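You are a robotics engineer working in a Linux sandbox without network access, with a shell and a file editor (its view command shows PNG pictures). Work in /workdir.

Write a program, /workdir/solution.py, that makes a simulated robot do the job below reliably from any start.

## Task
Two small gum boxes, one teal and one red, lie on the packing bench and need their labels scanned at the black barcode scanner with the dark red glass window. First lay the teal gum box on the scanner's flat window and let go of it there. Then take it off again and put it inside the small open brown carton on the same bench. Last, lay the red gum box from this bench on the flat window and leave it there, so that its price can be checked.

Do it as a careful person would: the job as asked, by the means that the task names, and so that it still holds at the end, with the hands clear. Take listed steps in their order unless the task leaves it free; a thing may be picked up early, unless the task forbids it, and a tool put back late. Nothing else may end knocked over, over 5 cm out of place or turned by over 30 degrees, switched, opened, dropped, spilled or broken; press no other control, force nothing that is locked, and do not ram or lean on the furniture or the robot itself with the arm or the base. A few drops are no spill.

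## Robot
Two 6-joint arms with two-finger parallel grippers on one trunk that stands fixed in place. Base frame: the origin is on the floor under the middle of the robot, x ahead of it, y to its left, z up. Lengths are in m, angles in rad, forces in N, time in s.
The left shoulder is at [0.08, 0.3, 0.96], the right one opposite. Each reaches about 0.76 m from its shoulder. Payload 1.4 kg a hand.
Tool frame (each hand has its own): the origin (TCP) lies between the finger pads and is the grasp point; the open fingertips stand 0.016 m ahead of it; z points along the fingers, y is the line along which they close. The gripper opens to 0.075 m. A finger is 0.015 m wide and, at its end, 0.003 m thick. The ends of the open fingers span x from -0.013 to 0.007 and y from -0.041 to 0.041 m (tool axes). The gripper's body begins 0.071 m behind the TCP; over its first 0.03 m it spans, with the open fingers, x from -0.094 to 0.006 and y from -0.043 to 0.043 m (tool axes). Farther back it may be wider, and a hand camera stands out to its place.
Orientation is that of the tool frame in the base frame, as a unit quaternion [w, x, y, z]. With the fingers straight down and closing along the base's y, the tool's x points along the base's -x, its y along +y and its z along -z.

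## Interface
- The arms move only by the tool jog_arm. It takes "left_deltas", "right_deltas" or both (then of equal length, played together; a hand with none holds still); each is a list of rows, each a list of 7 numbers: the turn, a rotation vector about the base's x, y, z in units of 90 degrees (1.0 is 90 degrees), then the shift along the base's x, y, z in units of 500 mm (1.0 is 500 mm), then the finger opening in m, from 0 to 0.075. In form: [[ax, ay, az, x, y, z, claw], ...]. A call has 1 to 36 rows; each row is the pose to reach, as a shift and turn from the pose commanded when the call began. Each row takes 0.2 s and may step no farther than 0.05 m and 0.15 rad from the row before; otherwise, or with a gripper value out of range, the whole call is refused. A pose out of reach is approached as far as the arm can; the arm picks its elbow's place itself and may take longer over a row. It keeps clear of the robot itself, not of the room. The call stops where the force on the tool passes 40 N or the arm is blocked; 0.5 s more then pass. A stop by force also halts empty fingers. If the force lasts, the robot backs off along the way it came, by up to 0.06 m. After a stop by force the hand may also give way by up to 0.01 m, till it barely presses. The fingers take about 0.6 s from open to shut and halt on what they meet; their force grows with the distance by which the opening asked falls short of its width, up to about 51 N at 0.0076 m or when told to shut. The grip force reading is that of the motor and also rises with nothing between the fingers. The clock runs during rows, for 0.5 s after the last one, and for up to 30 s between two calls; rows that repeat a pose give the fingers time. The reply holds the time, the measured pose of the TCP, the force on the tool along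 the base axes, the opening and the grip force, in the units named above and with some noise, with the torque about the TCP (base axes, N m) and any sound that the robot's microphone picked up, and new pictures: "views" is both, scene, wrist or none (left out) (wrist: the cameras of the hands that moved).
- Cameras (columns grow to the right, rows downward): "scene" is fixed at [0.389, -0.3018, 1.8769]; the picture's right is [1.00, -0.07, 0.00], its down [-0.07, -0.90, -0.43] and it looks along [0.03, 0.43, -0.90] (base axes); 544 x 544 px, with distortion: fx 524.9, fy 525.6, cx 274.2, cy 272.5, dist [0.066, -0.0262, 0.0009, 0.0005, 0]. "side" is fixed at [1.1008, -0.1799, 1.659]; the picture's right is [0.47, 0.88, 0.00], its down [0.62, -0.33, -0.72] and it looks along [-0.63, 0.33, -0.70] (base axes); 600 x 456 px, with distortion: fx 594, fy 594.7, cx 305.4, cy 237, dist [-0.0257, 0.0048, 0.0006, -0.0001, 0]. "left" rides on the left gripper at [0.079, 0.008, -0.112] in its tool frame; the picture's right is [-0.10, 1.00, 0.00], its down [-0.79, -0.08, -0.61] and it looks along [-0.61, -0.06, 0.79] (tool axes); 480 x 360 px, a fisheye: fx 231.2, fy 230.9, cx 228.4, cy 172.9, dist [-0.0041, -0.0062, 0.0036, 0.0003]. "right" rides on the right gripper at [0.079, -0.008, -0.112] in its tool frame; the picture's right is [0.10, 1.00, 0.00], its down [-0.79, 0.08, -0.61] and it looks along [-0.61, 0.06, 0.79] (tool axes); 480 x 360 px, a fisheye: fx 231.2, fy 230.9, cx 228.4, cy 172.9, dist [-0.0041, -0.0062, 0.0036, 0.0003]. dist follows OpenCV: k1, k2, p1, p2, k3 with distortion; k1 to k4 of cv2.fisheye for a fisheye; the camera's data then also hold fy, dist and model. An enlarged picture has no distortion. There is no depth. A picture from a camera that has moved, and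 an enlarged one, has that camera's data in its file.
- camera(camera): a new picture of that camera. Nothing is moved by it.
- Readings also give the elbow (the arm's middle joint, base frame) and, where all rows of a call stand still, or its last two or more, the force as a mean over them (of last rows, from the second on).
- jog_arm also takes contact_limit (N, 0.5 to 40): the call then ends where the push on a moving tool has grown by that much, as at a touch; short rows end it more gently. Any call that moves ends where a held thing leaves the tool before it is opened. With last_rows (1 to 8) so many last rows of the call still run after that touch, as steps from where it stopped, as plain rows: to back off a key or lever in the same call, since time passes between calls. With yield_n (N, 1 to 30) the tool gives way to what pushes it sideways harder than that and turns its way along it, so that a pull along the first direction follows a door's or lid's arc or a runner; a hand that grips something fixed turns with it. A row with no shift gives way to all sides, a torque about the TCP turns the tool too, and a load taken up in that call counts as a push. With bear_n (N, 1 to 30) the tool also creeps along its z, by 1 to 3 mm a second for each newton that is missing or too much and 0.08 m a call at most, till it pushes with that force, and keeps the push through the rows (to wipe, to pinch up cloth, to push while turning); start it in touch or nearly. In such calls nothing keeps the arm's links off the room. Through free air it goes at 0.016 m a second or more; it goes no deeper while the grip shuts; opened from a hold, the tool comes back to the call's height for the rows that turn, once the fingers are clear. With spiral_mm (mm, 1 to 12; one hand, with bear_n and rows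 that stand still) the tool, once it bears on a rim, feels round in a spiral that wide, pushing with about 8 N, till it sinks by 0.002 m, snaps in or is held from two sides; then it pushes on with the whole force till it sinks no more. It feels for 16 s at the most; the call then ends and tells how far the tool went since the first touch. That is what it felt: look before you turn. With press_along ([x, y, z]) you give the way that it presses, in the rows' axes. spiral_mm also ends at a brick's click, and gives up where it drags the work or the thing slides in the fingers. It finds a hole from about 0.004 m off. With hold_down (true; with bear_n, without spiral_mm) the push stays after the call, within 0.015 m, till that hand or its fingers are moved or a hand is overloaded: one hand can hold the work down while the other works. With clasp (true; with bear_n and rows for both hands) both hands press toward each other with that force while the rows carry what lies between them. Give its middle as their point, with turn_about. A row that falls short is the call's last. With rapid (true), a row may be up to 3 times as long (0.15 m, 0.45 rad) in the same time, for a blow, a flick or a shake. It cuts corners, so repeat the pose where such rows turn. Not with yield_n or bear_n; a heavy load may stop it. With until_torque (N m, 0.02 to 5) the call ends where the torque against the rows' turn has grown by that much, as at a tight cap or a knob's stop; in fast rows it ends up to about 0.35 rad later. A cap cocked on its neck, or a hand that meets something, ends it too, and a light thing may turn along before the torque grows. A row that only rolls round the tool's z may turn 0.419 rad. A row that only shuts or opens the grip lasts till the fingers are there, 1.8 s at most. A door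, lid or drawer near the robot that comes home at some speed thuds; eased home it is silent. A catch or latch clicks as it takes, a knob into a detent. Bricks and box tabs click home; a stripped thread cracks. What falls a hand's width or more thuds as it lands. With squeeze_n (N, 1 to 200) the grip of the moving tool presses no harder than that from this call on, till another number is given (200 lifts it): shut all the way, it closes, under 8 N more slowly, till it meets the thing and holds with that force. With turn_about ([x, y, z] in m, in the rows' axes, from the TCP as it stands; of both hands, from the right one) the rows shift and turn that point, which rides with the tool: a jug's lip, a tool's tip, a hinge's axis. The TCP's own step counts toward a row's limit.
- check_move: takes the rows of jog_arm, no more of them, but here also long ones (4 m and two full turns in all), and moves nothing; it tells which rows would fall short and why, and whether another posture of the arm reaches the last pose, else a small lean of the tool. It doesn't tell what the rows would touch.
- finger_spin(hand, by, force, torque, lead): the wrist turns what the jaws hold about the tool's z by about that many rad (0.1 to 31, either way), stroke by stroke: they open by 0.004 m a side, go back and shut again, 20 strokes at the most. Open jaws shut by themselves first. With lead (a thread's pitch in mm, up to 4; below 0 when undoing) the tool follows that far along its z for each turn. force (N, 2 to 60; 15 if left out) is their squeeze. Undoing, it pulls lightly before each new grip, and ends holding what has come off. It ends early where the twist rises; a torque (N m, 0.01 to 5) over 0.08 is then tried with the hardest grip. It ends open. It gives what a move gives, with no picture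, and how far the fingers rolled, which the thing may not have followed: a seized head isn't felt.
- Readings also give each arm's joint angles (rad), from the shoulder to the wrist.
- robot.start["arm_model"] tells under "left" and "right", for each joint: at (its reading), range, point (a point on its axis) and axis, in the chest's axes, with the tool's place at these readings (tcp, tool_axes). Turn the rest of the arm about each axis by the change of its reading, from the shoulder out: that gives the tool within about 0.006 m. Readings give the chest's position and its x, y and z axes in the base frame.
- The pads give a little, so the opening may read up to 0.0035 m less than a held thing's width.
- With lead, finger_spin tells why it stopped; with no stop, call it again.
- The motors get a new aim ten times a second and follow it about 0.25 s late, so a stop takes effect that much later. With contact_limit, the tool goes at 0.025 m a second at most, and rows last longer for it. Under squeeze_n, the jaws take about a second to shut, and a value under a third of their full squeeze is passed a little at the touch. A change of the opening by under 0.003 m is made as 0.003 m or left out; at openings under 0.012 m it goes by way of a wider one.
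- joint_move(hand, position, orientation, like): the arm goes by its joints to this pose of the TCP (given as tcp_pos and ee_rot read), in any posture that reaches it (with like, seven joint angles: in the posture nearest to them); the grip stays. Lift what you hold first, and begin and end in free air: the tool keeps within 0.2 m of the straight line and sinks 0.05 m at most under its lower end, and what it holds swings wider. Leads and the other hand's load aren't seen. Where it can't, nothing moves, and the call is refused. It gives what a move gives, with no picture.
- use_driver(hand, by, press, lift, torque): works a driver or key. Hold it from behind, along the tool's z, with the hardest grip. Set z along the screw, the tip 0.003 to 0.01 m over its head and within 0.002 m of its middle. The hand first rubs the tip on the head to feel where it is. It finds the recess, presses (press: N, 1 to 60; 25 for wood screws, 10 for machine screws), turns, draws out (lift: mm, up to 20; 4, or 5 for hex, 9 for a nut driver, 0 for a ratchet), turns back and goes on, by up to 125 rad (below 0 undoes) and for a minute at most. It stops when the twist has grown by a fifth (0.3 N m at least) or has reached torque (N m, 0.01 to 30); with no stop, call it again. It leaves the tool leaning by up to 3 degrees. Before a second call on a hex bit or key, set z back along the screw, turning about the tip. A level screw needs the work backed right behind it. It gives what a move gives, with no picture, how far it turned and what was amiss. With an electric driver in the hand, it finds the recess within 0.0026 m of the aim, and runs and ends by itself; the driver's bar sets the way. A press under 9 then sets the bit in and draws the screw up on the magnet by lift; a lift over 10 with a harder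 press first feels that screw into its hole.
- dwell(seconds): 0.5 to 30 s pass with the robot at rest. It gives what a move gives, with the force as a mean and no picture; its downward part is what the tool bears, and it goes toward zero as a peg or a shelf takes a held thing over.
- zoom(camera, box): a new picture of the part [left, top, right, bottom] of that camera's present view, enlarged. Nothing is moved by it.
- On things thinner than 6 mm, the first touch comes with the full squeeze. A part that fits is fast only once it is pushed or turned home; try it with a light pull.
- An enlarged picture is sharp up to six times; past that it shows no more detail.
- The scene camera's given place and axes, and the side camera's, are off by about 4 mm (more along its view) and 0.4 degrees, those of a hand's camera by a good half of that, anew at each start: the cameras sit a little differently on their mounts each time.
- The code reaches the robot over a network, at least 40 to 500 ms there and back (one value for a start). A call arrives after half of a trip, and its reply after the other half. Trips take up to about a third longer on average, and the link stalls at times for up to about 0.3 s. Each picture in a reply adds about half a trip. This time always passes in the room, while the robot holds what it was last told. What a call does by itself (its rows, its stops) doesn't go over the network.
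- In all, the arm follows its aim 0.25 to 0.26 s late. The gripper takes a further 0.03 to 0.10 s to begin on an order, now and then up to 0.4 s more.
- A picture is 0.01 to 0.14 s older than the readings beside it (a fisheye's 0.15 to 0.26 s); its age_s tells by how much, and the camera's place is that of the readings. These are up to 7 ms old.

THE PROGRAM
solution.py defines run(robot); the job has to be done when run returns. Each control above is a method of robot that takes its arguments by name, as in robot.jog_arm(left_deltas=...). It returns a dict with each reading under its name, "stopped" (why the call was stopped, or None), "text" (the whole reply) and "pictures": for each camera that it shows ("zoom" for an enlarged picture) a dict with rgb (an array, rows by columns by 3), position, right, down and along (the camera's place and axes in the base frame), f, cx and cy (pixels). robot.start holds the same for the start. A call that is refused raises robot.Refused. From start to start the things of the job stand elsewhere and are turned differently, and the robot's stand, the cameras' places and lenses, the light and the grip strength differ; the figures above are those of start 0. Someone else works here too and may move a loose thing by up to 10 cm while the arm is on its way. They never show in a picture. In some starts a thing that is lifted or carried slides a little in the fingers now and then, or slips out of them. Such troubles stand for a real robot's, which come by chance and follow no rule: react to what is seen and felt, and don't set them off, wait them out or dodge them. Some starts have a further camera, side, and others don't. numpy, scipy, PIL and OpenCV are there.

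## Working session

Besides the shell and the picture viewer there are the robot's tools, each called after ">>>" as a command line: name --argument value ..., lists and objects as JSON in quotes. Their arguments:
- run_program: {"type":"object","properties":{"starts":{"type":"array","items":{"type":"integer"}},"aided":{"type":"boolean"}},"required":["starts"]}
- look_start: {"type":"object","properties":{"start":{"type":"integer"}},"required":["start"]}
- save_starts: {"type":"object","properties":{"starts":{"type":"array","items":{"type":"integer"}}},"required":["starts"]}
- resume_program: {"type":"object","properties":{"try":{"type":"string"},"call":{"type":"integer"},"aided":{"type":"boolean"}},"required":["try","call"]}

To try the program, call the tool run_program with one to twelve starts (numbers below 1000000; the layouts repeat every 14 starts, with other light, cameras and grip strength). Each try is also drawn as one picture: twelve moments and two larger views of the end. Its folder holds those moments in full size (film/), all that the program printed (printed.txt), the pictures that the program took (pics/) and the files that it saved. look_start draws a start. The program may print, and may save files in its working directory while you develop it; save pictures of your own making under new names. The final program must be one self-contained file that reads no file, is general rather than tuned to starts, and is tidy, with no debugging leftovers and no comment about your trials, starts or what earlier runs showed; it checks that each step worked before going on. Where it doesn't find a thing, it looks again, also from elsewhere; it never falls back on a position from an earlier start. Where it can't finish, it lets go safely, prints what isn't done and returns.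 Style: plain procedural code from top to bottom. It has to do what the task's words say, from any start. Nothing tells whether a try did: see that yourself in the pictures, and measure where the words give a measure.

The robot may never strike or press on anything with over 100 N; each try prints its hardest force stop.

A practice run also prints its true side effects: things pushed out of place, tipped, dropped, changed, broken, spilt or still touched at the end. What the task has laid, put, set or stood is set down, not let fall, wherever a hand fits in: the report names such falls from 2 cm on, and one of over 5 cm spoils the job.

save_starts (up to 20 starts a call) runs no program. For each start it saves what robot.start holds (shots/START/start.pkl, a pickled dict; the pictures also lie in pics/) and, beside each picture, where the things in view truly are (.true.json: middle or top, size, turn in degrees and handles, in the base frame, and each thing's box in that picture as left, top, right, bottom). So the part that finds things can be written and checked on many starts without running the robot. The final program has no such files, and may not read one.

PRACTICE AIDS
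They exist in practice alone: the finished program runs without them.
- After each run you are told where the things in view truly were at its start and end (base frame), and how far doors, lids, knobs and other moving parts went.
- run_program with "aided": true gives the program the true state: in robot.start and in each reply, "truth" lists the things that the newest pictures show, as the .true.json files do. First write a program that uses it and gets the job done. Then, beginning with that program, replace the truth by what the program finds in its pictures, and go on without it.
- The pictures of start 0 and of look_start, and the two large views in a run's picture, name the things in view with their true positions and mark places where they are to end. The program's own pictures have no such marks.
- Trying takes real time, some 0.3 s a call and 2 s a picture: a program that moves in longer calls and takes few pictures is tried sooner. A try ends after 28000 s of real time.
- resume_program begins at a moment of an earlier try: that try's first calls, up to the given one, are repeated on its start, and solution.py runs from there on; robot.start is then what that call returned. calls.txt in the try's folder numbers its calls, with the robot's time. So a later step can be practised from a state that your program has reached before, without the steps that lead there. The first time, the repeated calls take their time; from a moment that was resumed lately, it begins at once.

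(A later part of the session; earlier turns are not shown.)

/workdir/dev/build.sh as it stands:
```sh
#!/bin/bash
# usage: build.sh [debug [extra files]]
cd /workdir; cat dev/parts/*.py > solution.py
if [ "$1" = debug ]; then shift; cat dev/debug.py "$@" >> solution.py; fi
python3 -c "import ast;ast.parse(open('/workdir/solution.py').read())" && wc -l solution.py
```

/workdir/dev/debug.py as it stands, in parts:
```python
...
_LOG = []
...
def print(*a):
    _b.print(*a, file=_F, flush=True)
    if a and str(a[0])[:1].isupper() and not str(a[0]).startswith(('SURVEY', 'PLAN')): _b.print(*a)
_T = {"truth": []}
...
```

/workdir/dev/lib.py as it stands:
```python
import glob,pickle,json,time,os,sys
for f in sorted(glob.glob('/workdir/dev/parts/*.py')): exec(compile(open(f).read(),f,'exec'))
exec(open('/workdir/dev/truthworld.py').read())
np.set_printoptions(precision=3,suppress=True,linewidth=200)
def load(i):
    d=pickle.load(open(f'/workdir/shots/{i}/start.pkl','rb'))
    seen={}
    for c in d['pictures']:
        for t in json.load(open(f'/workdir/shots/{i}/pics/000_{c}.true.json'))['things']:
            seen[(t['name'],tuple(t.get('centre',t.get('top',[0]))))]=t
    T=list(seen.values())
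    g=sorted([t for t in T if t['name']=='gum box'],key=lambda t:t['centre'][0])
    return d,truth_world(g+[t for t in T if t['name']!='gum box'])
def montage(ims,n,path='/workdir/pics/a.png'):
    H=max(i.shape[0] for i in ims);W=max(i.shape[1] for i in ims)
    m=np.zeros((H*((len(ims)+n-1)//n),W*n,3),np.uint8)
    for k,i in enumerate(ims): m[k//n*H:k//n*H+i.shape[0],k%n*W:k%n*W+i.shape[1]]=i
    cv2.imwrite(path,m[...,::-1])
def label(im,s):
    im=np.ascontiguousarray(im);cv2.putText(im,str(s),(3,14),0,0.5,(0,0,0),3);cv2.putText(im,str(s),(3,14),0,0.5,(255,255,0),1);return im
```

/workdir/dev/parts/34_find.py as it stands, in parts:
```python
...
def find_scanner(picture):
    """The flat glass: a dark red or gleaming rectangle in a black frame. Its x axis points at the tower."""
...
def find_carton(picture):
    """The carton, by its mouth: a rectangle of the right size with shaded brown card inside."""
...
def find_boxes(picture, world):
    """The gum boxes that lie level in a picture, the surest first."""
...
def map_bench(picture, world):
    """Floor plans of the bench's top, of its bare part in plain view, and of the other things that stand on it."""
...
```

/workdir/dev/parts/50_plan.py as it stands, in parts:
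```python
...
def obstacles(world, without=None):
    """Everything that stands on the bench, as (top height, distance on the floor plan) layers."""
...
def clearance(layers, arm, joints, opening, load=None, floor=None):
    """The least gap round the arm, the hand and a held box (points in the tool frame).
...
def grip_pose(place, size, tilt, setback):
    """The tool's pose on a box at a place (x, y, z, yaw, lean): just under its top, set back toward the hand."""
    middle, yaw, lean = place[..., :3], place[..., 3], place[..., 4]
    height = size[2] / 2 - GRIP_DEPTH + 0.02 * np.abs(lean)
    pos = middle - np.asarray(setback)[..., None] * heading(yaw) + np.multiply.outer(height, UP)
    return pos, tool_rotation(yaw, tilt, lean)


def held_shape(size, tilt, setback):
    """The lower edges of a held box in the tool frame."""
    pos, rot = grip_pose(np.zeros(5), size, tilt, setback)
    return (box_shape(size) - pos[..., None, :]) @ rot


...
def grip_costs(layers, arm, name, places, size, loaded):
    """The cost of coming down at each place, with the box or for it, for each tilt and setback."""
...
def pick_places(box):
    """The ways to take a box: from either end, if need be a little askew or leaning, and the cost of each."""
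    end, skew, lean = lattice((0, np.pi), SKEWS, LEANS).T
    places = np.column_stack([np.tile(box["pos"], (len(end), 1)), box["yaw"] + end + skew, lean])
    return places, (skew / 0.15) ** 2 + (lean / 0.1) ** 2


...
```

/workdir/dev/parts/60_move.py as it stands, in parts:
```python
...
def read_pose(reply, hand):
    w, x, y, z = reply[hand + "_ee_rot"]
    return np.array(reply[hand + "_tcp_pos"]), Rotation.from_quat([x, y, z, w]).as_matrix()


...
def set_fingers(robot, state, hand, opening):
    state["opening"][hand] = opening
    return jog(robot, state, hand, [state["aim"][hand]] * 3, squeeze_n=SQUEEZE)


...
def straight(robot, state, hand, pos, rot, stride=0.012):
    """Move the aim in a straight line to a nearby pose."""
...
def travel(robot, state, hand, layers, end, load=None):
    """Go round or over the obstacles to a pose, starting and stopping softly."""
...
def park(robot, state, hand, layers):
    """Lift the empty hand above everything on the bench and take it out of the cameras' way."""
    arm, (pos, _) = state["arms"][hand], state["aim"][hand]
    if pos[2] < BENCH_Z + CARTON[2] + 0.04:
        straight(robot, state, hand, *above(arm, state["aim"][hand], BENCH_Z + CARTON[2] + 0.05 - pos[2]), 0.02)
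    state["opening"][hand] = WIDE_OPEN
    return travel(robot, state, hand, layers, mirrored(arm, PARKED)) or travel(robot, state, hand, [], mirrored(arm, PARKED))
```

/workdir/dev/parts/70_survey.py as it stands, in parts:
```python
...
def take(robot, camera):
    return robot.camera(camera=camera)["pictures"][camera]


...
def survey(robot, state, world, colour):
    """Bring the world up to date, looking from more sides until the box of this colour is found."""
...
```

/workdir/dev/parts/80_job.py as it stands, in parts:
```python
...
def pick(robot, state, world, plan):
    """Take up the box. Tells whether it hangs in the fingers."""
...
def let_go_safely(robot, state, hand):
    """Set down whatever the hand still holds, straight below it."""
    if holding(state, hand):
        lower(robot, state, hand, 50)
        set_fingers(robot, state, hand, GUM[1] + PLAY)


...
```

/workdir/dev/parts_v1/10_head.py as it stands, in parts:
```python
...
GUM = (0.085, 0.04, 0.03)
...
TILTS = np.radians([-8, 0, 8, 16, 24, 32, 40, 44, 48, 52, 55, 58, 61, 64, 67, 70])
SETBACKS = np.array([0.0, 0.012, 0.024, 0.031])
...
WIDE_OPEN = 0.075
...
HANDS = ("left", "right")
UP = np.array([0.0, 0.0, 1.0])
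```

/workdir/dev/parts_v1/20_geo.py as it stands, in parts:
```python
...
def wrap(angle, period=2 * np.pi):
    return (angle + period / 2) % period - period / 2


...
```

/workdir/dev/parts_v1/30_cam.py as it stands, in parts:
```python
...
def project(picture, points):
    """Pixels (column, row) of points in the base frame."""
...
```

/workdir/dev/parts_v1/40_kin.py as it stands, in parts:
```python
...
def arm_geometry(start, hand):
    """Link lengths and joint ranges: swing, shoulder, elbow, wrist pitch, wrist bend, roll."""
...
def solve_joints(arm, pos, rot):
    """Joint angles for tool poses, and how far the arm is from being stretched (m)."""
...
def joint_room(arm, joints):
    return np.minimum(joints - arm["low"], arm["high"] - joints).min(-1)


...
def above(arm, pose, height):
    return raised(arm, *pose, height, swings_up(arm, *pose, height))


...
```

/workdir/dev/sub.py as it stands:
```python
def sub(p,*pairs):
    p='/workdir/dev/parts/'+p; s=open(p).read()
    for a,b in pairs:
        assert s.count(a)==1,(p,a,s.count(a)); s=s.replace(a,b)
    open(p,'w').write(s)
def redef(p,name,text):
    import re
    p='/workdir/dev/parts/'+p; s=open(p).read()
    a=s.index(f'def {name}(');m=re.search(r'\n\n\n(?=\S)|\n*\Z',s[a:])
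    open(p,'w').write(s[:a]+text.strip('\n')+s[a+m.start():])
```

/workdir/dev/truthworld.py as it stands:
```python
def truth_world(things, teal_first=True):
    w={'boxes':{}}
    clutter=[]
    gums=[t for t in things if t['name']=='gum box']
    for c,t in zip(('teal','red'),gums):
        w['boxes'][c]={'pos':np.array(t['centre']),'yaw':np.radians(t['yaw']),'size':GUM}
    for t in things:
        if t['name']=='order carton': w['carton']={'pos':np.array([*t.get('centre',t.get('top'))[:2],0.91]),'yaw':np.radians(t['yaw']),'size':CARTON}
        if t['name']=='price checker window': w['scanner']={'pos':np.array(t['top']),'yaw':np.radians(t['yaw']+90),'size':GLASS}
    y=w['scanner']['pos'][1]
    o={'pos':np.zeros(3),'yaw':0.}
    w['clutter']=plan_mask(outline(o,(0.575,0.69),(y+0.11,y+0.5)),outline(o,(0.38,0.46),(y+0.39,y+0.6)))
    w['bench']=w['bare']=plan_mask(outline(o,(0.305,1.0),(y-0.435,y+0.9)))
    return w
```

```bash
cd /workdir; cat /tmp/a.txt | tail -5
cat > dev/exp_drop.py <<'E'

# ======== practice experiment: make leaning boxes, log pictures
def run(robot):
    start = robot.start
    state = {"arms": {hand: arm_geometry(start, hand) for hand in HANDS},
             "aim": {hand: read_pose(start, hand) for hand in HANDS},
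             "opening": {hand: WIDE_OPEN for hand in HANDS},
             "offset": {}, "slant": {}, "doubted": np.zeros(3), "reply": start}
    world = {"scanner": None, "carton": None, "boxes": {}}
    rng = np.random.default_rng(int(start['pictures']['scene']['rgb'].sum()))
    for hand in HANDS:
        park(robot, state, hand, [])
    survey(robot, state, world, 'teal')
    kinds = list(rng.permutation(['deck', 'deck2', 'lokum', 'other', 'rim', 'deckside']))
    order = list(rng.permutation(['teal', 'red']))
    for colour in order:
      for attempt in range(3):
        sc = world['scanner']; box = world['boxes'][colour]; layers = obstacles(world, without=colour)
        picks, extra = pick_places(box); arm = state['arms']['left']
        cost = grip_costs(layers, arm, 'bench', picks, GUM, False) + extra[:, None, None] + ((TILTS - .75) ** 2 * 10)[:, None] + SETBACKS * 50
        if np.isinf(cost.min()): break
        i, j, k = np.unravel_index(cost.argmin(), cost.shape)
        plan = {'hand': 'left', 'colour': colour, 'source': 'bench', 'size': GUM, 'pick': picks[i], 'pick_tilt': TILTS[j], 'setback': SETBACKS[k]}
        if not pick(robot, state, world, plan):
            park(robot, state, 'left', obstacles(world)); survey(robot, state, world, colour); continue
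        for kind in kinds[:]:
            yaw = rng.uniform(-.5, .5); other = world['boxes']['red' if colour == 'teal' else 'teal']; ct = world['carton']
            if kind in ('deck', 'deck2'): p = sc['pos'] + (-.092 - rng.uniform(.004, .02), (1 if kind == 'deck' else -1) * rng.uniform(.02, .07), .03)
            if kind == 'deckside': p = sc['pos'] + (-.092 - rng.uniform(.002, .01), rng.uniform(-.05, .05), .03); yaw = rng.choice([-1, 1]) * rng.uniform(.7, 1.1)
            if kind == 'lokum': p = np.array([.575 - rng.uniform(.004, .02), sc['pos'][1] + .15, .93])
            if kind == 'other': p = other['pos'] + (-.035, 0, .045)
            if kind == 'rim': p = ct['pos'] + (0, .1, .035); yaw -= 1.0
            if kind == 'other' and (colour == order[0] or other['pos'][0] < .45): continue
            for tilt in TILTS[j] + np.radians([0, 8, -8, 16]):
                pose = grip_pose(np.array([*p, yaw, 0]), GUM, tilt, plan['setback'])
                joints, spare = solve_joints(arm, *pose)
                if spare > 0.01 and joint_room(arm, joints) > .1 and clearance(layers, arm, joints[None], WIDE_OPEN)[0] > .008: break
            else: continue
            kinds.remove(kind)
            travel(robot, state, 'left', layers, above(arm, pose, .05), held_shape(GUM, TILTS[j], plan['setback']))
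            straight(robot, state, 'left', *pose)
            set_fingers(robot, state, 'left', WIDE_OPEN)
            straight(robot, state, 'left', *above(arm, pose, .06))
            world['boxes'][colour] = {**box, 'pos': p - .03 * UP, 'yaw': yaw}
            print('Drop', colour, kind)
            break
        let_go_safely(robot, state, 'left')
        park(robot, state, 'left', obstacles(world))
        break
    del _LOG[:]
    for cam in ('scene', 'side'):
        if cam in start['pictures']:
            pic = take(robot, cam); truth = _T['truth']
            for t in truth:
                if t['name'] == 'gum box':
                    u, v = project(pic, np.array(t['centre']))
                    z = robot.zoom(camera=cam, box=[int(u - 50), int(v - 50), int(u + 50), int(v + 50)])
                    _LOG.append({'cam': 'zoom' + cam, 'pic': z['pictures']['zoom'], 'truth': [t]})
    _pk.dump(_LOG, open('log.pkl', 'wb'))
E
dev/build.sh debug dev/exp_drop.py
```

```text
7 [0.793 0.13  0.915] -0.05490098362737822 9 carton  ('left', 'bench', np.float64(26.3)) 13.9s
7 [0.824 0.143 0.915] -0.04209363642706876 -10 carton NOPLAN None 15.1s
9 [0.801 0.142 0.915] -0.0427153103651981 14 carton  ('left', 'bench', np.float64(20.9)) 12.9s
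9 [0.804 0.272 0.915] 0.08736505195044048 -3 carton NOPLAN None 14.1s
9 [0.811 0.168 0.915] -0.017264593332769057 2 carton  ('left', 'bench', np.float64(20.1)) 14.1s
1168 solution.py
```

>>> run_program --starts '[28,29,30,31,33,34,35,36,38,39,40,41]' --aided true

```text
start 28: the program ran to its end; ended at 98 s after 46 calls; force stops 0; side effects: heap gum doesn't lie flat; gum box was let fall 3 cm into its place; picture: runs/012_start28/film.png
truly, at the start (base frame, m): gum box middle [0.334, 0.095, 0.875], turned -61.0 degrees; price checker window top [0.772, 0.285, 0.9], turned -86.0 degrees; order carton top [0.534, -0.039, 0.863], turned -16.0 degrees; gum box middle [0.514, 0.197, 0.875], turned 127.0 degrees; turkish delight box middle [0.63, 0.48, 0.88], turned -90.0 degrees; order carton middle [0.534, -0.039, 0.91], turned -16.0 degrees; turkish delight box middle [0.63, 0.68, 0.88], turned -90.0 degrees
truly, at the end (base frame, m): gum box middle [0.483, 0.13, 0.88], turned 116.0 degrees; price checker window top [0.772, 0.285, 0.9], turned -86.0 degrees; order carton top [0.534, -0.039, 0.863], turned -16.0 degrees; gum box middle [0.66, 0.236, 0.899], turned -169.0 degrees; biscuit pack middle [0.42, 0.75, 0.891], turned -90.0 degrees; turkish delight box middle [0.63, 0.48, 0.88], turned -90.0 degrees
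truly, parts that move: date coder power switch turns from 0 (shut) to 90 (open) degrees: 0 at the start, 0 to 0 on the way, 0 at the end; tape feeder tape roll turns from 0 (shut) to 360 (open) degrees: 0 at the start, 0 to 0 on the way, 0 at the end; tape feeder lever turns from 0 (shut) to 70 (open) degrees: -0 at the start, -0 to -0 on the way, -0 at the end; date coder lever turns from 42 (shut) to -3 (open) degrees: 42 at the start, 42 to 42 on the way, 42 at the end
The red box is not where it was seen.
Drop red deck2
Drop teal rim

start 29: the program ran to its end; ended at 105 s after 48 calls; force stops 0; side effects: bench gum doesn't lie flat; picture: runs/012_start29/film.png
truly, at the start (base frame, m): gum box middle [0.38, 0.135, 0.875], turned -88.0 degrees; price checker window top [0.772, 0.285, 0.9], turned -86.0 degrees; order carton top [0.465, -0.072, 0.863], turned 90.0 degrees; gum box middle [0.569, 0.11, 0.875], turned 12.0 degrees; order carton middle [0.465, -0.072, 0.91], turned 90.0 degrees; turkish delight box middle [0.63, 0.48, 0.88], turned -90.0 degrees; turkish delight box middle [0.63, 0.68, 0.88], turned -90.0 degrees
truly, at the end (base frame, m): gum box middle [0.655, 0.342, 0.899], turned 4.0 degrees; price checker window top [0.772, 0.285, 0.9], turned -86.0 degrees; order carton top [0.465, -0.072, 0.863], turned 90.0 degrees; gum box middle [0.553, 0.339, 0.875], turned 22.0 degrees; biscuit pack middle [0.42, 0.75, 0.891], turned -90.0 degrees; turkish delight box middle [0.63, 0.48, 0.88], turned -90.0 degrees
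truly, parts that move: date coder power switch turns from 0 (shut) to 90 (open) degrees: 0 at the start, 0 to 0 on the way, 0 at the end; date coder lever turns from 42 (shut) to -3 (open) degrees: 42 at the start, 42 to 42 on the way, 42 at the end; tape feeder tape roll turns from 0 (shut) to 360 (open) degrees: 0 at the start, 0 to 0 on the way, 0 at the end; tape feeder lever turns from 0 (shut) to 70 (open) degrees: -0 at the start, -0 to -0 on the way, -0 at the end
Drop teal deck
The red box is not where it was seen.
Drop red other

start 30: the program ran to its end; ended at 83 s after 42 calls; force stops 0; side effects: gum box was let fall 3 cm into its place; picture: runs/012_start30/film.png
truly, at the start (base frame, m): gum box middle [0.384, 0.138, 0.875], turned -124.0 degrees; price checker window top [0.772, 0.185, 0.9], turned -86.0 degrees; order carton top [0.566, -0.133, 0.863], turned -167.0 degrees; gum box middle [0.525, 0.196, 0.875], turned 100.0 degrees; order carton middle [0.566, -0.133, 0.91], turned -167.0 degrees; turkish delight box middle [0.63, 0.38, 0.88], turned -90.0 degrees; biscuit pack middle [0.42, 0.65, 0.891], turned -90.0 degrees; turkish delight box middle [0.63, 0.58, 0.88], turned -90.0 degrees; date coder power switch middle [0.803, 0.41, 0.886], turned to 0.0 degrees (shut 0.0, open 90.0)
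truly, at the end (base frame, m): gum box middle [0.477, -0.013, 0.88], turned -13.0 degrees; price checker window top [0.772, 0.185, 0.9], turned -86.0 degrees; order carton top [0.566, -0.133, 0.863], turned -167.0 degrees; gum box middle [0.631, 0.131, 0.88], turned 112.0 degrees; biscuit pack middle [0.42, 0.65, 0.891], turned -90.0 degrees; turkish delight box middle [0.63, 0.38, 0.88], turned -90.0 degrees; turkish delight box middle [0.63, 0.58, 0.88], turned -90.0 degrees; hazelnut spread tub middle [0.42, 0.85, 0.88], turned -90.0 degrees
truly, parts that move: date coder power switch turns from 0 (shut) to 90 (open) degrees: 0 at the start, 0 to 0 on the way, 0 at the end; tape feeder lever turns from 0 (shut) to 70 (open) degrees: -0 at the start, -0 to -0 on the way, -0 at the end; tape feeder tape roll turns from 0 (shut) to 360 (open) degrees: 0 at the start, 0 to 0 on the way, 0 at the end; date coder lever turns from 42 (shut) to -3 (open) degrees: 42 at the start, 42 to 42 on the way, 42 at the end
Drop teal rim
Drop red deckside

start 31: the program ran to its end; ended at 80 s after 41 calls; force stops 0; side effects: none; picture: runs/012_start31/film.png
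truly, at the start (base frame, m): gum box middle [0.338, 0.059, 0.875], turned 65.0 degrees; price checker window top [0.772, 0.285, 0.9], turned -86.0 degrees; order carton top [0.55, -0.067, 0.863], turned -157.0 degrees; gum box middle [0.487, 0.186, 0.875], turned -62.0 degrees; order carton middle [0.55, -0.067, 0.91], turned -157.0 degrees; turkish delight box middle [0.63, 0.48, 0.88], turned -90.0 degrees; turkish delight box middle [0.63, 0.68, 0.88], turned -90.0 degrees; biscuit pack middle [0.42, 0.75, 0.891], turned -90.0 degrees
truly, at the end (base frame, m): gum box middle [0.535, 0.3, 0.875], turned -148.0 degrees; price checker window top [0.772, 0.285, 0.9], turned -86.0 degrees; order carton top [0.55, -0.067, 0.863], turned -157.0 degrees; gum box middle [0.605, 0.257, 0.875], turned 35.0 degrees; biscuit pack middle [0.42, 0.75, 0.891], turned -90.0 degrees; turkish delight box middle [0.63, 0.48, 0.88], turned -90.0 degrees
truly, parts that move: date coder power switch turns from 0 (shut) to 90 (open) degrees: 0 at the start, 0 to 0 on the way, 0 at the end; date coder lever turns from 42 (shut) to -3 (open) degrees: 42 at the start, 42 to 42 on the way, 42 at the end; tape feeder tape roll turns from 0 (shut) to 360 (open) degrees: 0 at the start, 0 to 0 on the way, 0 at the end; tape feeder lever turns from 0 (shut) to 70 (open) degrees: -0 at the start, -0 to -0 on the way, -0 at the end
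Drop red deck
Drop teal other

start 33: the program ran to its end; ended at 134 s after 61 calls; force stops 0; side effects: heap gum was dropped, not set down; bench gum doesn't lie flat; gum box was let fall 6 cm into its place; picture: runs/012_start33/film.png
truly, at the start (base frame, m): gum box middle [0.351, 0.134, 0.875], turned 72.0 degrees; price checker window top [0.772, 0.185, 0.9], turned -86.0 degrees; order carton top [0.42, -0.169, 0.863], turned -72.0 degrees; gum box middle [0.537, 0.053, 0.875], turned -37.0 degrees; order carton middle [0.42, -0.169, 0.91], turned -72.0 degrees; turkish delight box middle [0.63, 0.38, 0.88], turned -90.0 degrees; biscuit pack middle [0.42, 0.65, 0.891], turned -90.0 degrees; turkish delight box middle [0.63, 0.58, 0.88], turned -90.0 degrees; date coder power switch middle [0.803, 0.41, 0.886], turned to 0.0 degrees (shut 0.0, open 90.0)
truly, at the end (base frame, m): gum box middle [0.649, 0.225, 0.898], turned 174.0 degrees; price checker window top [0.772, 0.185, 0.9], turned -86.0 degrees; order carton top [0.42, -0.169, 0.863], turned -72.0 degrees; gum box middle [0.6, 0.129, 0.875], turned 11.0 degrees; biscuit pack middle [0.42, 0.65, 0.891], turned -90.0 degrees; order carton middle [0.42, -0.169, 0.91], turned -72.0 degrees; turkish delight box middle [0.63, 0.38, 0.88], turned -90.0 degrees; turkish delight box middle [0.63, 0.58, 0.88], turned -90.0 degrees
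truly, parts that move: date coder power switch turns from 0 (shut) to 90 (open) degrees: 0 at the start, 0 to 0 on the way, 0 at the end; date coder lever turns from 42 (shut) to -3 (open) degrees: 42 at the start, 42 to 42 on the way, 42 at the end; tape feeder tape roll turns from 0 (shut) to 360 (open) degrees: 0 at the start, 0 to 0 on the way, 0 at the end
The teal box is not where it was seen.
Drop teal deck
The left hand stopped: stopped in row 7 (left hand): the held thing left the tool; the commanded pose is now the measured one
The left hand stopped: stopped in row 9 (left hand): the held thing left the tool; the commanded pose is now the measured one
Drop red other

start 34: the program ran to its end; ended at 108 s after 55 calls; force stops 0; side effects: bench gum doesn't lie flat; heap gum doesn't lie flat; gum box was let fall 4 cm into its place; picture: runs/012_start34/film.png
truly, at the start (base frame, m): gum box middle [0.35, 0.166, 0.875], turned -74.0 degrees; price checker window top [0.772, 0.285, 0.9], turned -86.0 degrees; order carton top [0.519, -0.037, 0.863], turned -129.0 degrees; gum box middle [0.486, 0.288, 0.875], turned 70.0 degrees; order carton middle [0.519, -0.037, 0.91], turned -129.0 degrees; turkish delight box middle [0.63, 0.48, 0.88], turned -90.0 degrees; turkish delight box middle [0.63, 0.68, 0.88], turned -90.0 degrees
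truly, at the end (base frame, m): gum box middle [0.651, 0.255, 0.897], turned 22.0 degrees; price checker window top [0.772, 0.285, 0.9], turned -86.0 degrees; order carton top [0.519, -0.037, 0.863], turned -129.0 degrees; gum box middle [0.583, 0.285, 0.893], turned -26.0 degrees; biscuit pack middle [0.42, 0.75, 0.891], turned -90.0 degrees; turkish delight box middle [0.63, 0.48, 0.88], turned -90.0 degrees
truly, parts that move: date coder power switch turns from 0 (shut) to 90 (open) degrees: 0 at the start, 0 to 0 on the way, 0 at the end; tape feeder tape roll turns from 0 (shut) to 360 (open) degrees: 0 at the start, 0 to 0 on the way, 0 at the end; tape feeder lever turns from 0 (shut) to 70 (open) degrees: -0 at the start, -0 to -0 on the way, -0 at the end; date coder lever turns from 42 (shut) to -3 (open) degrees: 42 at the start, 42 to 42 on the way, 42 at the end
Drop teal deck2
The fingers missed the red box.
Drop red other

start 35: the program ran to its end; ended at 81 s after 43 calls; force stops 0; side effects: bench gum doesn't lie flat; heap gum doesn't lie flat; gum box was let fall 3 cm into its place; picture: runs/012_start35/film.png
truly, at the start (base frame, m): gum box middle [0.432, 0.138, 0.875], turned -3.0 degrees; price checker window top [0.772, 0.185, 0.9], turned -86.0 degrees; order carton top [0.551, -0.139, 0.863], turned -102.0 degrees; gum box middle [0.586, 0.141, 0.875], turned -35.0 degrees; order carton middle [0.551, -0.139, 0.91], turned -102.0 degrees; turkish delight box middle [0.63, 0.38, 0.88], turned -90.0 degrees; biscuit pack middle [0.42, 0.65, 0.891], turned -90.0 degrees; turkish delight box middle [0.63, 0.58, 0.88], turned -90.0 degrees; date coder power switch middle [0.803, 0.41, 0.886], turned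 to 0.0 degrees (shut 0.0, open 90.0)
truly, at the end (base frame, m): gum box middle [0.668, 0.158, 0.906], turned -25.0 degrees; price checker window top [0.772, 0.185, 0.9], turned -86.0 degrees; order carton top [0.551, -0.139, 0.863], turned -102.0 degrees; gum box middle [0.649, 0.226, 0.898], turned -27.0 degrees; biscuit pack middle [0.42, 0.65, 0.891], turned -90.0 degrees; turkish delight box middle [0.63, 0.38, 0.88], turned -90.0 degrees; turkish delight box middle [0.63, 0.58, 0.88], turned -90.0 degrees; hazelnut spread tub middle [0.42, 0.85, 0.88], turned -90.0 degrees
truly, parts that move: date coder power switch turns from 0 (shut) to 90 (open) degrees: 0 at the start, 0 to 0 on the way, 0 at the end; date coder lever turns from 42 (shut) to -3 (open) degrees: 42 at the start, 42 to 42 on the way, 42 at the end; tape feeder tape roll turns from 0 (shut) to 360 (open) degrees: 0 at the start, 0 to 0 on the way, 0 at the end; tape feeder lever turns from 0 (shut) to 70 (open) degrees: -0 at the start, -0 to -0 on the way, -0 at the end
Drop red deck
Drop teal deck2

start 36: the program ran to its end; ended at 90 s after 42 calls; force stops 0; side effects: heap gum was dropped, not set down; bench gum doesn't lie flat; gum box was let fall 10 cm into its place; picture: runs/012_start36/film.png
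truly, at the start (base frame, m): gum box middle [0.382, 0.116, 0.875], turned -18.0 degrees; price checker window top [0.772, 0.285, 0.9], turned -86.0 degrees; order carton top [0.481, -0.055, 0.863], turned -111.0 degrees; gum box middle [0.435, 0.264, 0.875], turned 105.0 degrees; order carton middle [0.481, -0.055, 0.91], turned -111.0 degrees; turkish delight box middle [0.63, 0.48, 0.88], turned -90.0 degrees
truly, at the end (base frame, m): gum box middle [0.644, 0.368, 0.897], turned -8.0 degrees; price checker window top [0.772, 0.285, 0.9], turned -86.0 degrees; order carton top [0.481, -0.055, 0.863], turned -111.0 degrees; gum box middle [0.409, 0.111, 0.88], turned -23.0 degrees; biscuit pack middle [0.42, 0.75, 0.891], turned -90.0 degrees; turkish delight box middle [0.63, 0.48, 0.88], turned -90.0 degrees
truly, parts that move: date coder power switch turns from 0 (shut) to 90 (open) degrees: 0 at the start, 0 to 0 on the way, 0 at the end; date coder lever turns from 42 (shut) to -3 (open) degrees: 42 at the start, 42 to 42 on the way, 42 at the end; tape feeder tape roll turns from 0 (shut) to 360 (open) degrees: 0 at the start, 0 to 0 on the way, 0 at the end
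Drop teal deck
Drop red rim

start 38: the program ran to its end; ended at 108 s after 56 calls; force stops 0; side effects: bench gum doesn't lie flat; heap gum doesn't lie flat; gum box was let fall 3 cm into its place; picture: runs/012_start38/film.png
truly, at the start (base frame, m): gum box middle [0.365, 0.102, 0.875], turned 112.0 degrees; price checker window top [0.772, 0.185, 0.9], turned -86.0 degrees; order carton top [0.514, -0.131, 0.863], turned -16.0 degrees; gum box middle [0.548, 0.124, 0.875], turned 6.0 degrees; order carton middle [0.514, -0.131, 0.91], turned -16.0 degrees; turkish delight box middle [0.63, 0.38, 0.88], turned -90.0 degrees; biscuit pack middle [0.42, 0.65, 0.891], turned -90.0 degrees; turkish delight box middle [0.63, 0.58, 0.88], turned -90.0 degrees; date coder power switch middle [0.803, 0.41, 0.886], turned to 0.0 degrees (shut 0.0, open 90.0)
truly, at the end (base frame, m): gum box middle [0.649, 0.203, 0.898], turned 163.0 degrees; price checker window top [0.772, 0.185, 0.9], turned -86.0 degrees; order carton top [0.514, -0.131, 0.863], turned -16.0 degrees; gum box middle [0.659, 0.107, 0.899], turned 13.0 degrees; biscuit pack middle [0.42, 0.65, 0.891], turned -90.0 degrees; turkish delight box middle [0.63, 0.38, 0.88], turned -90.0 degrees; turkish delight box middle [0.63, 0.58, 0.88], turned -90.0 degrees; order carton middle [0.514, -0.131, 0.91], turned -16.0 degrees
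truly, parts that move: date coder power switch turns from 0 (shut) to 90 (open) degrees: 0 at the start, 0 to 0 on the way, 0 at the end; date coder lever turns from 42 (shut) to -3 (open) degrees: 42 at the start, 42 to 42 on the way, 42 at the end; tape feeder tape roll turns from 0 (shut) to 360 (open) degrees: 0 at the start, 0 to 0 on the way, 0 at the end; tape feeder lever turns from 0 (shut) to 70 (open) degrees: -0 at the start, -0 to -0 on the way, -0 at the end
The left hand stopped: stopped in row 7 (left hand): the held thing left the tool; the commanded pose is now the measured one
Drop teal deck
Drop red deck2

start 39: the program ran to its end; ended at 94 s after 42 calls; force stops 0; side effects: heap gum was dropped, not set down; gum box was let fall 12 cm into its place; picture: runs/012_start39/film.png
truly, at the start (base frame, m): gum box middle [0.378, 0.067, 0.875], turned 123.0 degrees; price checker window top [0.772, 0.185, 0.9], turned -86.0 degrees; order carton top [0.454, -0.165, 0.863], turned 160.0 degrees; gum box middle [0.534, 0.073, 0.875], turned -114.0 degrees; turkish delight box middle [0.63, 0.38, 0.88], turned -90.0 degrees; order carton middle [0.454, -0.165, 0.91], turned 160.0 degrees; biscuit pack middle [0.42, 0.65, 0.891], turned -90.0 degrees; turkish delight box middle [0.63, 0.58, 0.88], turned -90.0 degrees; date coder power switch middle [0.803, 0.41, 0.886], turned to 0.0 degrees (shut 0.0, open 90.0)
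truly, at the end (base frame, m): gum box middle [0.634, 0.11, 0.88], turned 119.0 degrees; price checker window top [0.772, 0.185, 0.9], turned -86.0 degrees; order carton top [0.454, -0.166, 0.863], turned 160.0 degrees; gum box middle [0.501, 0.019, 0.88], turned 2.0 degrees; biscuit pack middle [0.42, 0.65, 0.891], turned -90.0 degrees; order carton middle [0.454, -0.166, 0.91], turned 160.0 degrees; turkish delight box middle [0.63, 0.38, 0.88], turned -90.0 degrees; turkish delight box middle [0.63, 0.58, 0.88], turned -90.0 degrees
truly, parts that move: date coder power switch turns from 0 (shut) to 90 (open) degrees: 0 at the start, 0 to 0 on the way, 0 at the end; tape feeder tape roll turns from 0 (shut) to 360 (open) degrees: 0 at the start, 0 to 0 on the way, 0 at the end; tape feeder lever turns from 0 (shut) to 70 (open) degrees: -0 at the start, -0 to -0 on the way, -0 at the end; date coder lever turns from 42 (shut) to -3 (open) degrees: 42 at the start, 42 to 42 on the way, 42 at the end
Drop red rim
Drop teal deckside

start 40: the program ran to its end; ended at 68 s after 41 calls; force stops 0; side effects: heap gum was dropped, not set down; bench gum doesn't lie flat; gum box was let fall 8 cm into its place; picture: runs/012_start40/film.png
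truly, at the start (base frame, m): gum box middle [0.34, 0.111, 0.875], turned 153.0 degrees; price checker window top [0.772, 0.235, 0.9], turned -86.0 degrees; order carton top [0.52, -0.093, 0.863], turned -90.0 degrees; gum box middle [0.473, 0.183, 0.875], turned -165.0 degrees; order carton middle [0.52, -0.093, 0.91], turned -90.0 degrees; turkish delight box middle [0.63, 0.43, 0.88], turned -90.0 degrees; biscuit pack middle [0.42, 0.7, 0.891], turned -90.0 degrees; turkish delight box middle [0.63, 0.63, 0.88], turned -90.0 degrees; date coder power switch middle [0.803, 0.46, 0.886], turned to 0.0 degrees (shut 0.0, open 90.0)
truly, at the end (base frame, m): gum box middle [0.549, 0.391, 0.899], turned 176.0 degrees; price checker window top [0.772, 0.235, 0.9], turned -86.0 degrees; order carton top [0.52, -0.093, 0.863], turned -90.0 degrees; gum box middle [0.523, 0.274, 0.875], turned -177.0 degrees; biscuit pack middle [0.42, 0.7, 0.891], turned -90.0 degrees; turkish delight box middle [0.63, 0.43, 0.88], turned -90.0 degrees; turkish delight box middle [0.63, 0.63, 0.88], turned -90.0 degrees
truly, parts that move: date coder power switch turns from 0 (shut) to 90 (open) degrees: 0 at the start, 0 to 0 on the way, 0 at the end; date coder lever turns from 42 (shut) to -3 (open) degrees: 42 at the start, 42 to 42 on the way, 42 at the end
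Drop teal lokum
The left hand stopped: stopped in row 8 (left hand): the held thing left the tool; the commanded pose is now the measured one
Drop red other

start 41: the program ran to its end; ended at 122 s after 55 calls; force stops 0; side effects: heap gum was dropped, not set down; bench gum doesn't lie flat; gum box was let fall 12 cm into its place; picture: runs/012_start41/film.png
truly, at the start (base frame, m): gum box middle [0.352, 0.071, 0.875], turned 173.0 degrees; price checker window top [0.772, 0.185, 0.9], turned -86.0 degrees; order carton top [0.449, -0.143, 0.863], turned -162.0 degrees; gum box middle [0.45, 0.157, 0.875], turned -136.0 degrees; order carton middle [0.449, -0.143, 0.91], turned -162.0 degrees; turkish delight box middle [0.63, 0.38, 0.88], turned -90.0 degrees; biscuit pack middle [0.42, 0.65, 0.891], turned -90.0 degrees; turkish delight box middle [0.63, 0.58, 0.88], turned -90.0 degrees; date coder power switch middle [0.803, 0.41, 0.886], turned to 0.0 degrees (shut 0.0, open 90.0)
truly, at the end (base frame, m): gum box middle [0.367, 0.081, 0.89], turned 172.0 degrees; price checker window top [0.772, 0.185, 0.9], turned -86.0 degrees; order carton top [0.449, -0.143, 0.863], turned -162.0 degrees; gum box middle [0.427, 0.065, 0.875], turned -96.0 degrees; biscuit pack middle [0.42, 0.65, 0.891], turned -90.0 degrees; order carton middle [0.449, -0.143, 0.91], turned -162.0 degrees; turkish delight box middle [0.63, 0.38, 0.88], turned -90.0 degrees; turkish delight box middle [0.63, 0.58, 0.88], turned -90.0 degrees
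truly, parts that move: date coder power switch turns from 0 (shut) to 90 (open) degrees: 0 at the start, 0 to 0 on the way, 0 at the end; label scale print key slides from 0 (shut) to 2 (open) mm: -0 at the start, -0 to -0 on the way, -0 at the end; date coder lever turns from 42 (shut) to -3 (open) degrees: 42 at the start, 42 to 42 on the way, 42 at the end
The left hand stopped: stopped in row 7 (left hand): the held thing left the tool; the commanded pose is now the measured one
Drop red rim
The left hand stopped: stopped in row 5 (left hand): the held thing left the tool; the commanded pose is now the measured one
Drop teal lokum
```

```bash
cd /workdir; cat > dev/t17.py <<'E'
exec(open('/workdir/dev/lib.py').read())
ims=[]
for d in sorted(glob.glob('/workdir/runs/012_*')):
    L=pickle.load(open(d+'/log.pkl','rb'))
    for r in L:
        if r['cam']=='zoomscene':
            t=r['truth'][0]
            ims.append(label(cv2.resize(r['pic']['rgb'],(270,270),interpolation=cv2.INTER_AREA),f"{d[-2:]} {t['centre'][2]} {t['yaw']:.0f}/{t.get('tilt',0):.0f}"))
print(r['pic']['rgb'].shape,{k:v for k,v in r['pic'].items() if k!='rgb'},t)
montage(ims,6)
E
python3 dev/t17.py
```

```text
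(453, 600, 3) {'position': array([1.261, 0.192, 1.983]), 'right': array([-0.225,  0.974,  0.   ]), 'down': array([ 0.769,  0.178, -0.614]), 'along': array([-0.598, -0.138, -0.789]), 'f': 2605.9, 'cx': 183.8, 'cy': 199.4, 'age_s': 0.09} {'name': 'gum box', 'centre': [0.427, 0.065, 0.875], 'size': [0.085, 0.04, 0.03], 'yaw': -96.0, 'tilt': 180, 'foot_top_z': [0.86, 0.89]}
```

View /workdir/pics/a.png

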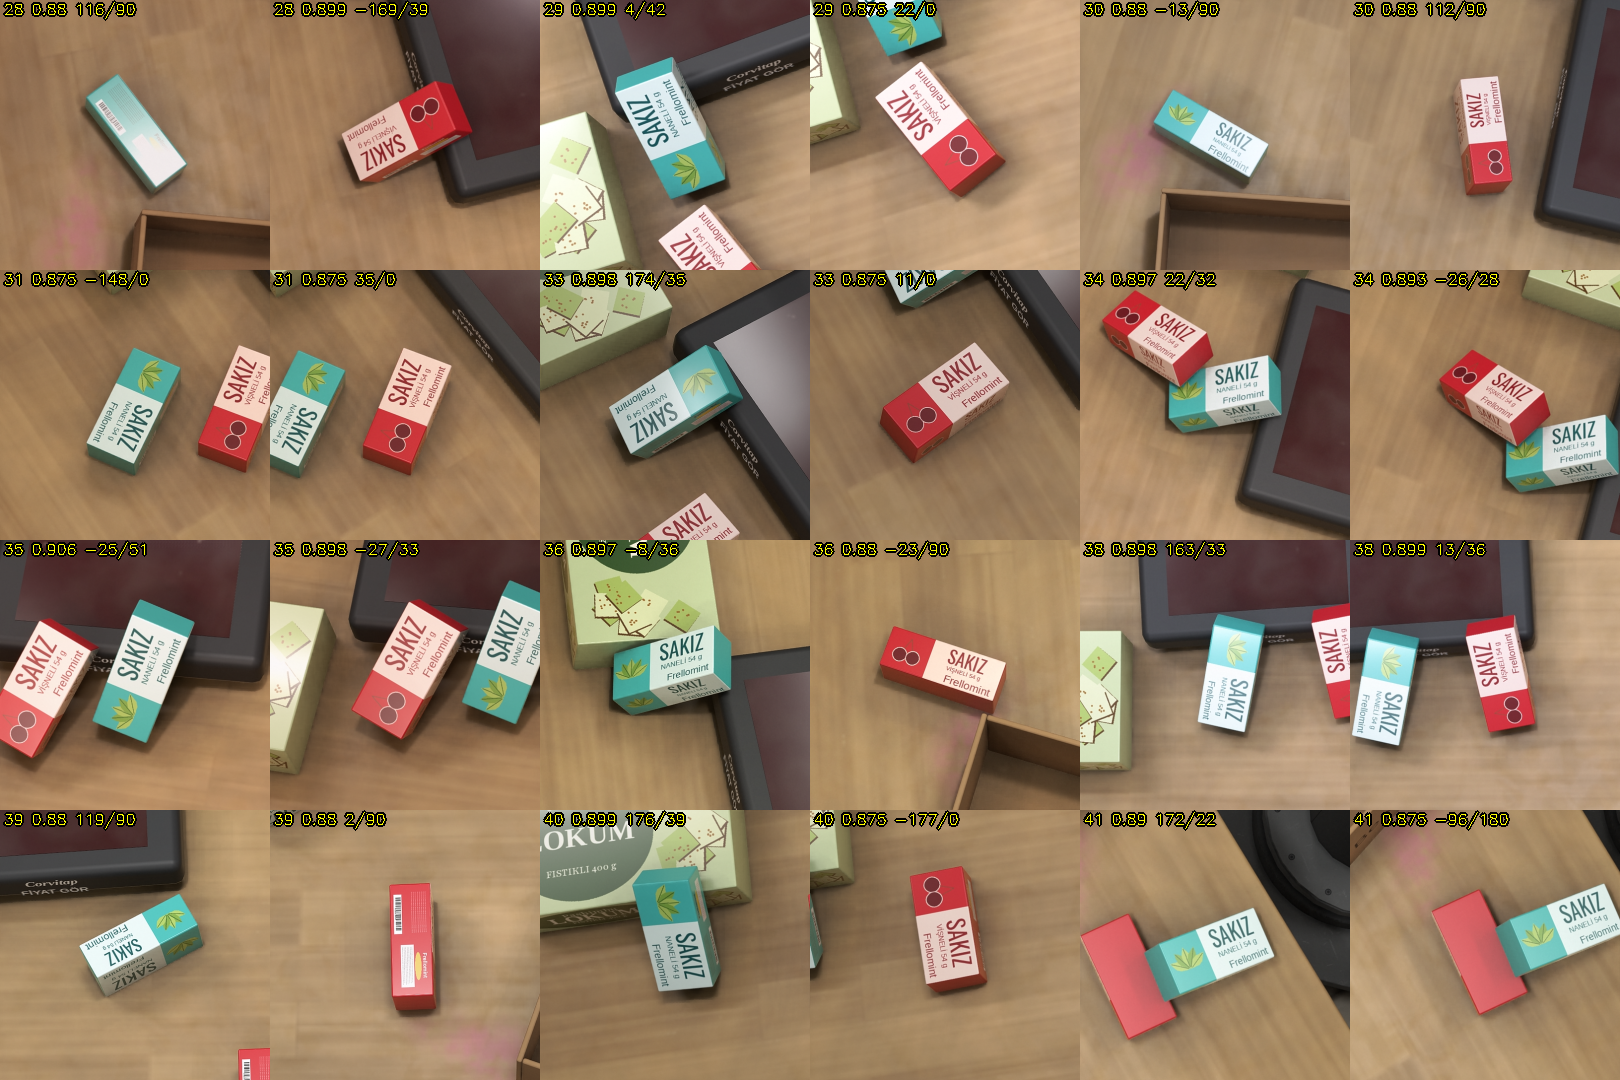

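```bash
cd /workdir
cat > dev/t18.py <<'E'
exec(open('/workdir/dev/lib.py').read())
out=[]
for d in sorted(glob.glob('/workdir/runs/012_*')):
    L=pickle.load(open(d+'/log.pkl','rb'))
    pic=L[0]['pic'];T=[t for t in L[0]['truth'] if t['name']=='gum box']
    W={'scanner':find_scanner(pic),'carton':find_carton(pic),'boxes':{}};W.update(map_bench(pic,W))
    bs=find_boxes(pic,W);out.append((d,W,bs))
    for t in T:
        m=[b for b in bs if np.linalg.norm(b['pos']-t['centre'])<.045]
        print(d[-2:],t['centre'],t['yaw'],t.get('tilt',0),*(f"-> {np.rint((b['pos']-t['centre'])*1000)} {np.degrees(wrap(b['yaw']-np.radians(t['yaw']),np.pi)):.0f} h{b['size'][2]} s{b['support']:.2f} t{b['tint']:.2f}" for b in m))
    if len(bs)>len(T): print('extra')
pickle.dump(out,open('/tmp/w012.pkl','wb'))
E
time python3 dev/t18.py
```

```text
28 [0.483, 0.13, 0.88] 116.0 90 -> [1. 4. 0.] 0 h0.04 s0.82 t-0.15
28 [0.66, 0.236, 0.899] -169.0 39 -> [  4.   9. -24.] 5 h0.03 s0.83 t1.13
29 [0.655, 0.342, 0.899] 4.0 42 -> [ 2. -0. 16.] 5 h0.03 s0.84 t-0.70
29 [0.553, 0.339, 0.875] 22.0 0 -> [6. 2. 0.] 0 h0.03 s0.90 t0.86
30 [0.477, -0.013, 0.88] -13.0 90 -> [-5. -2. -0.] 1 h0.04 s0.83 t-0.40
30 [0.631, 0.131, 0.88] 112.0 90 -> [-4. -2.  0.] -0 h0.04 s0.81 t0.82
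31 [0.535, 0.3, 0.875] -148.0 0 -> [-3. -1.  0.] 1 h0.03 s0.91 t-0.42
31 [0.605, 0.257, 0.875] 35.0 0 -> [-4. -2. -0.] 2 h0.03 s0.92 t0.94
33 [0.649, 0.225, 0.898] 174.0 35 -> [  0.  12. -23.] 13 h0.03 s0.79 t-0.18
33 [0.6, 0.129, 0.875] 11.0 0 -> [-1.  3. -0.] 1 h0.03 s0.85 t0.97
34 [0.651, 0.255, 0.897] 22.0 32 -> [ -0.  19. -22.] 11 h0.03 s0.80 t-0.47
34 [0.583, 0.285, 0.893] -26.0 28 -> [  3.  17. -18.] 8 h0.03 s0.89 t0.95
35 [0.668, 0.158, 0.906] -25.0 51 -> [ 3. -6.  9.] 17 h0.03 s0.88 t-0.55
35 [0.649, 0.226, 0.898] -27.0 33 -> [ 12.   5. -23.] 15 h0.03 s0.78 t0.55
36 [0.644, 0.368, 0.897] -8.0 36 -> [ -0.  17. -22.] 18 h0.03 s0.82 t-0.62
36 [0.409, 0.111, 0.88] -23.0 90 -> [-4.  5. -0.] -1 h0.04 s0.93 t0.84
38 [0.649, 0.203, 0.898] 163.0 33 -> [  0.  -8. -23.] 5 h0.03 s0.82 t-0.13
38 [0.659, 0.107, 0.899] 13.0 36 -> [  2. -11. -24.] -1 h0.03 s0.92 t0.76
39 [0.634, 0.11, 0.88] 119.0 90 -> [ 0. -4. -0.] 1 h0.04 s0.80 t-0.50
39 [0.501, 0.019, 0.88] 2.0 90 -> [ 1. -3.  0.] -0 h0.04 s0.92 t0.85
40 [0.549, 0.391, 0.899] 176.0 39
40 [0.523, 0.274, 0.875] -177.0 0 -> [13. -1. -0.] 1 h0.03 s0.90 t0.80
41 [0.367, 0.081, 0.89] 172.0 22 -> [  5.   1. -15.] 0 h0.03 s0.93 t-0.41
41 [0.427, 0.065, 0.875] -96.0 180 -> [7. 1. 0.] 0 h0.03 s0.91 t0.66
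real	0m46.096s
user	0m47.222s
sys	0m2.275s
```

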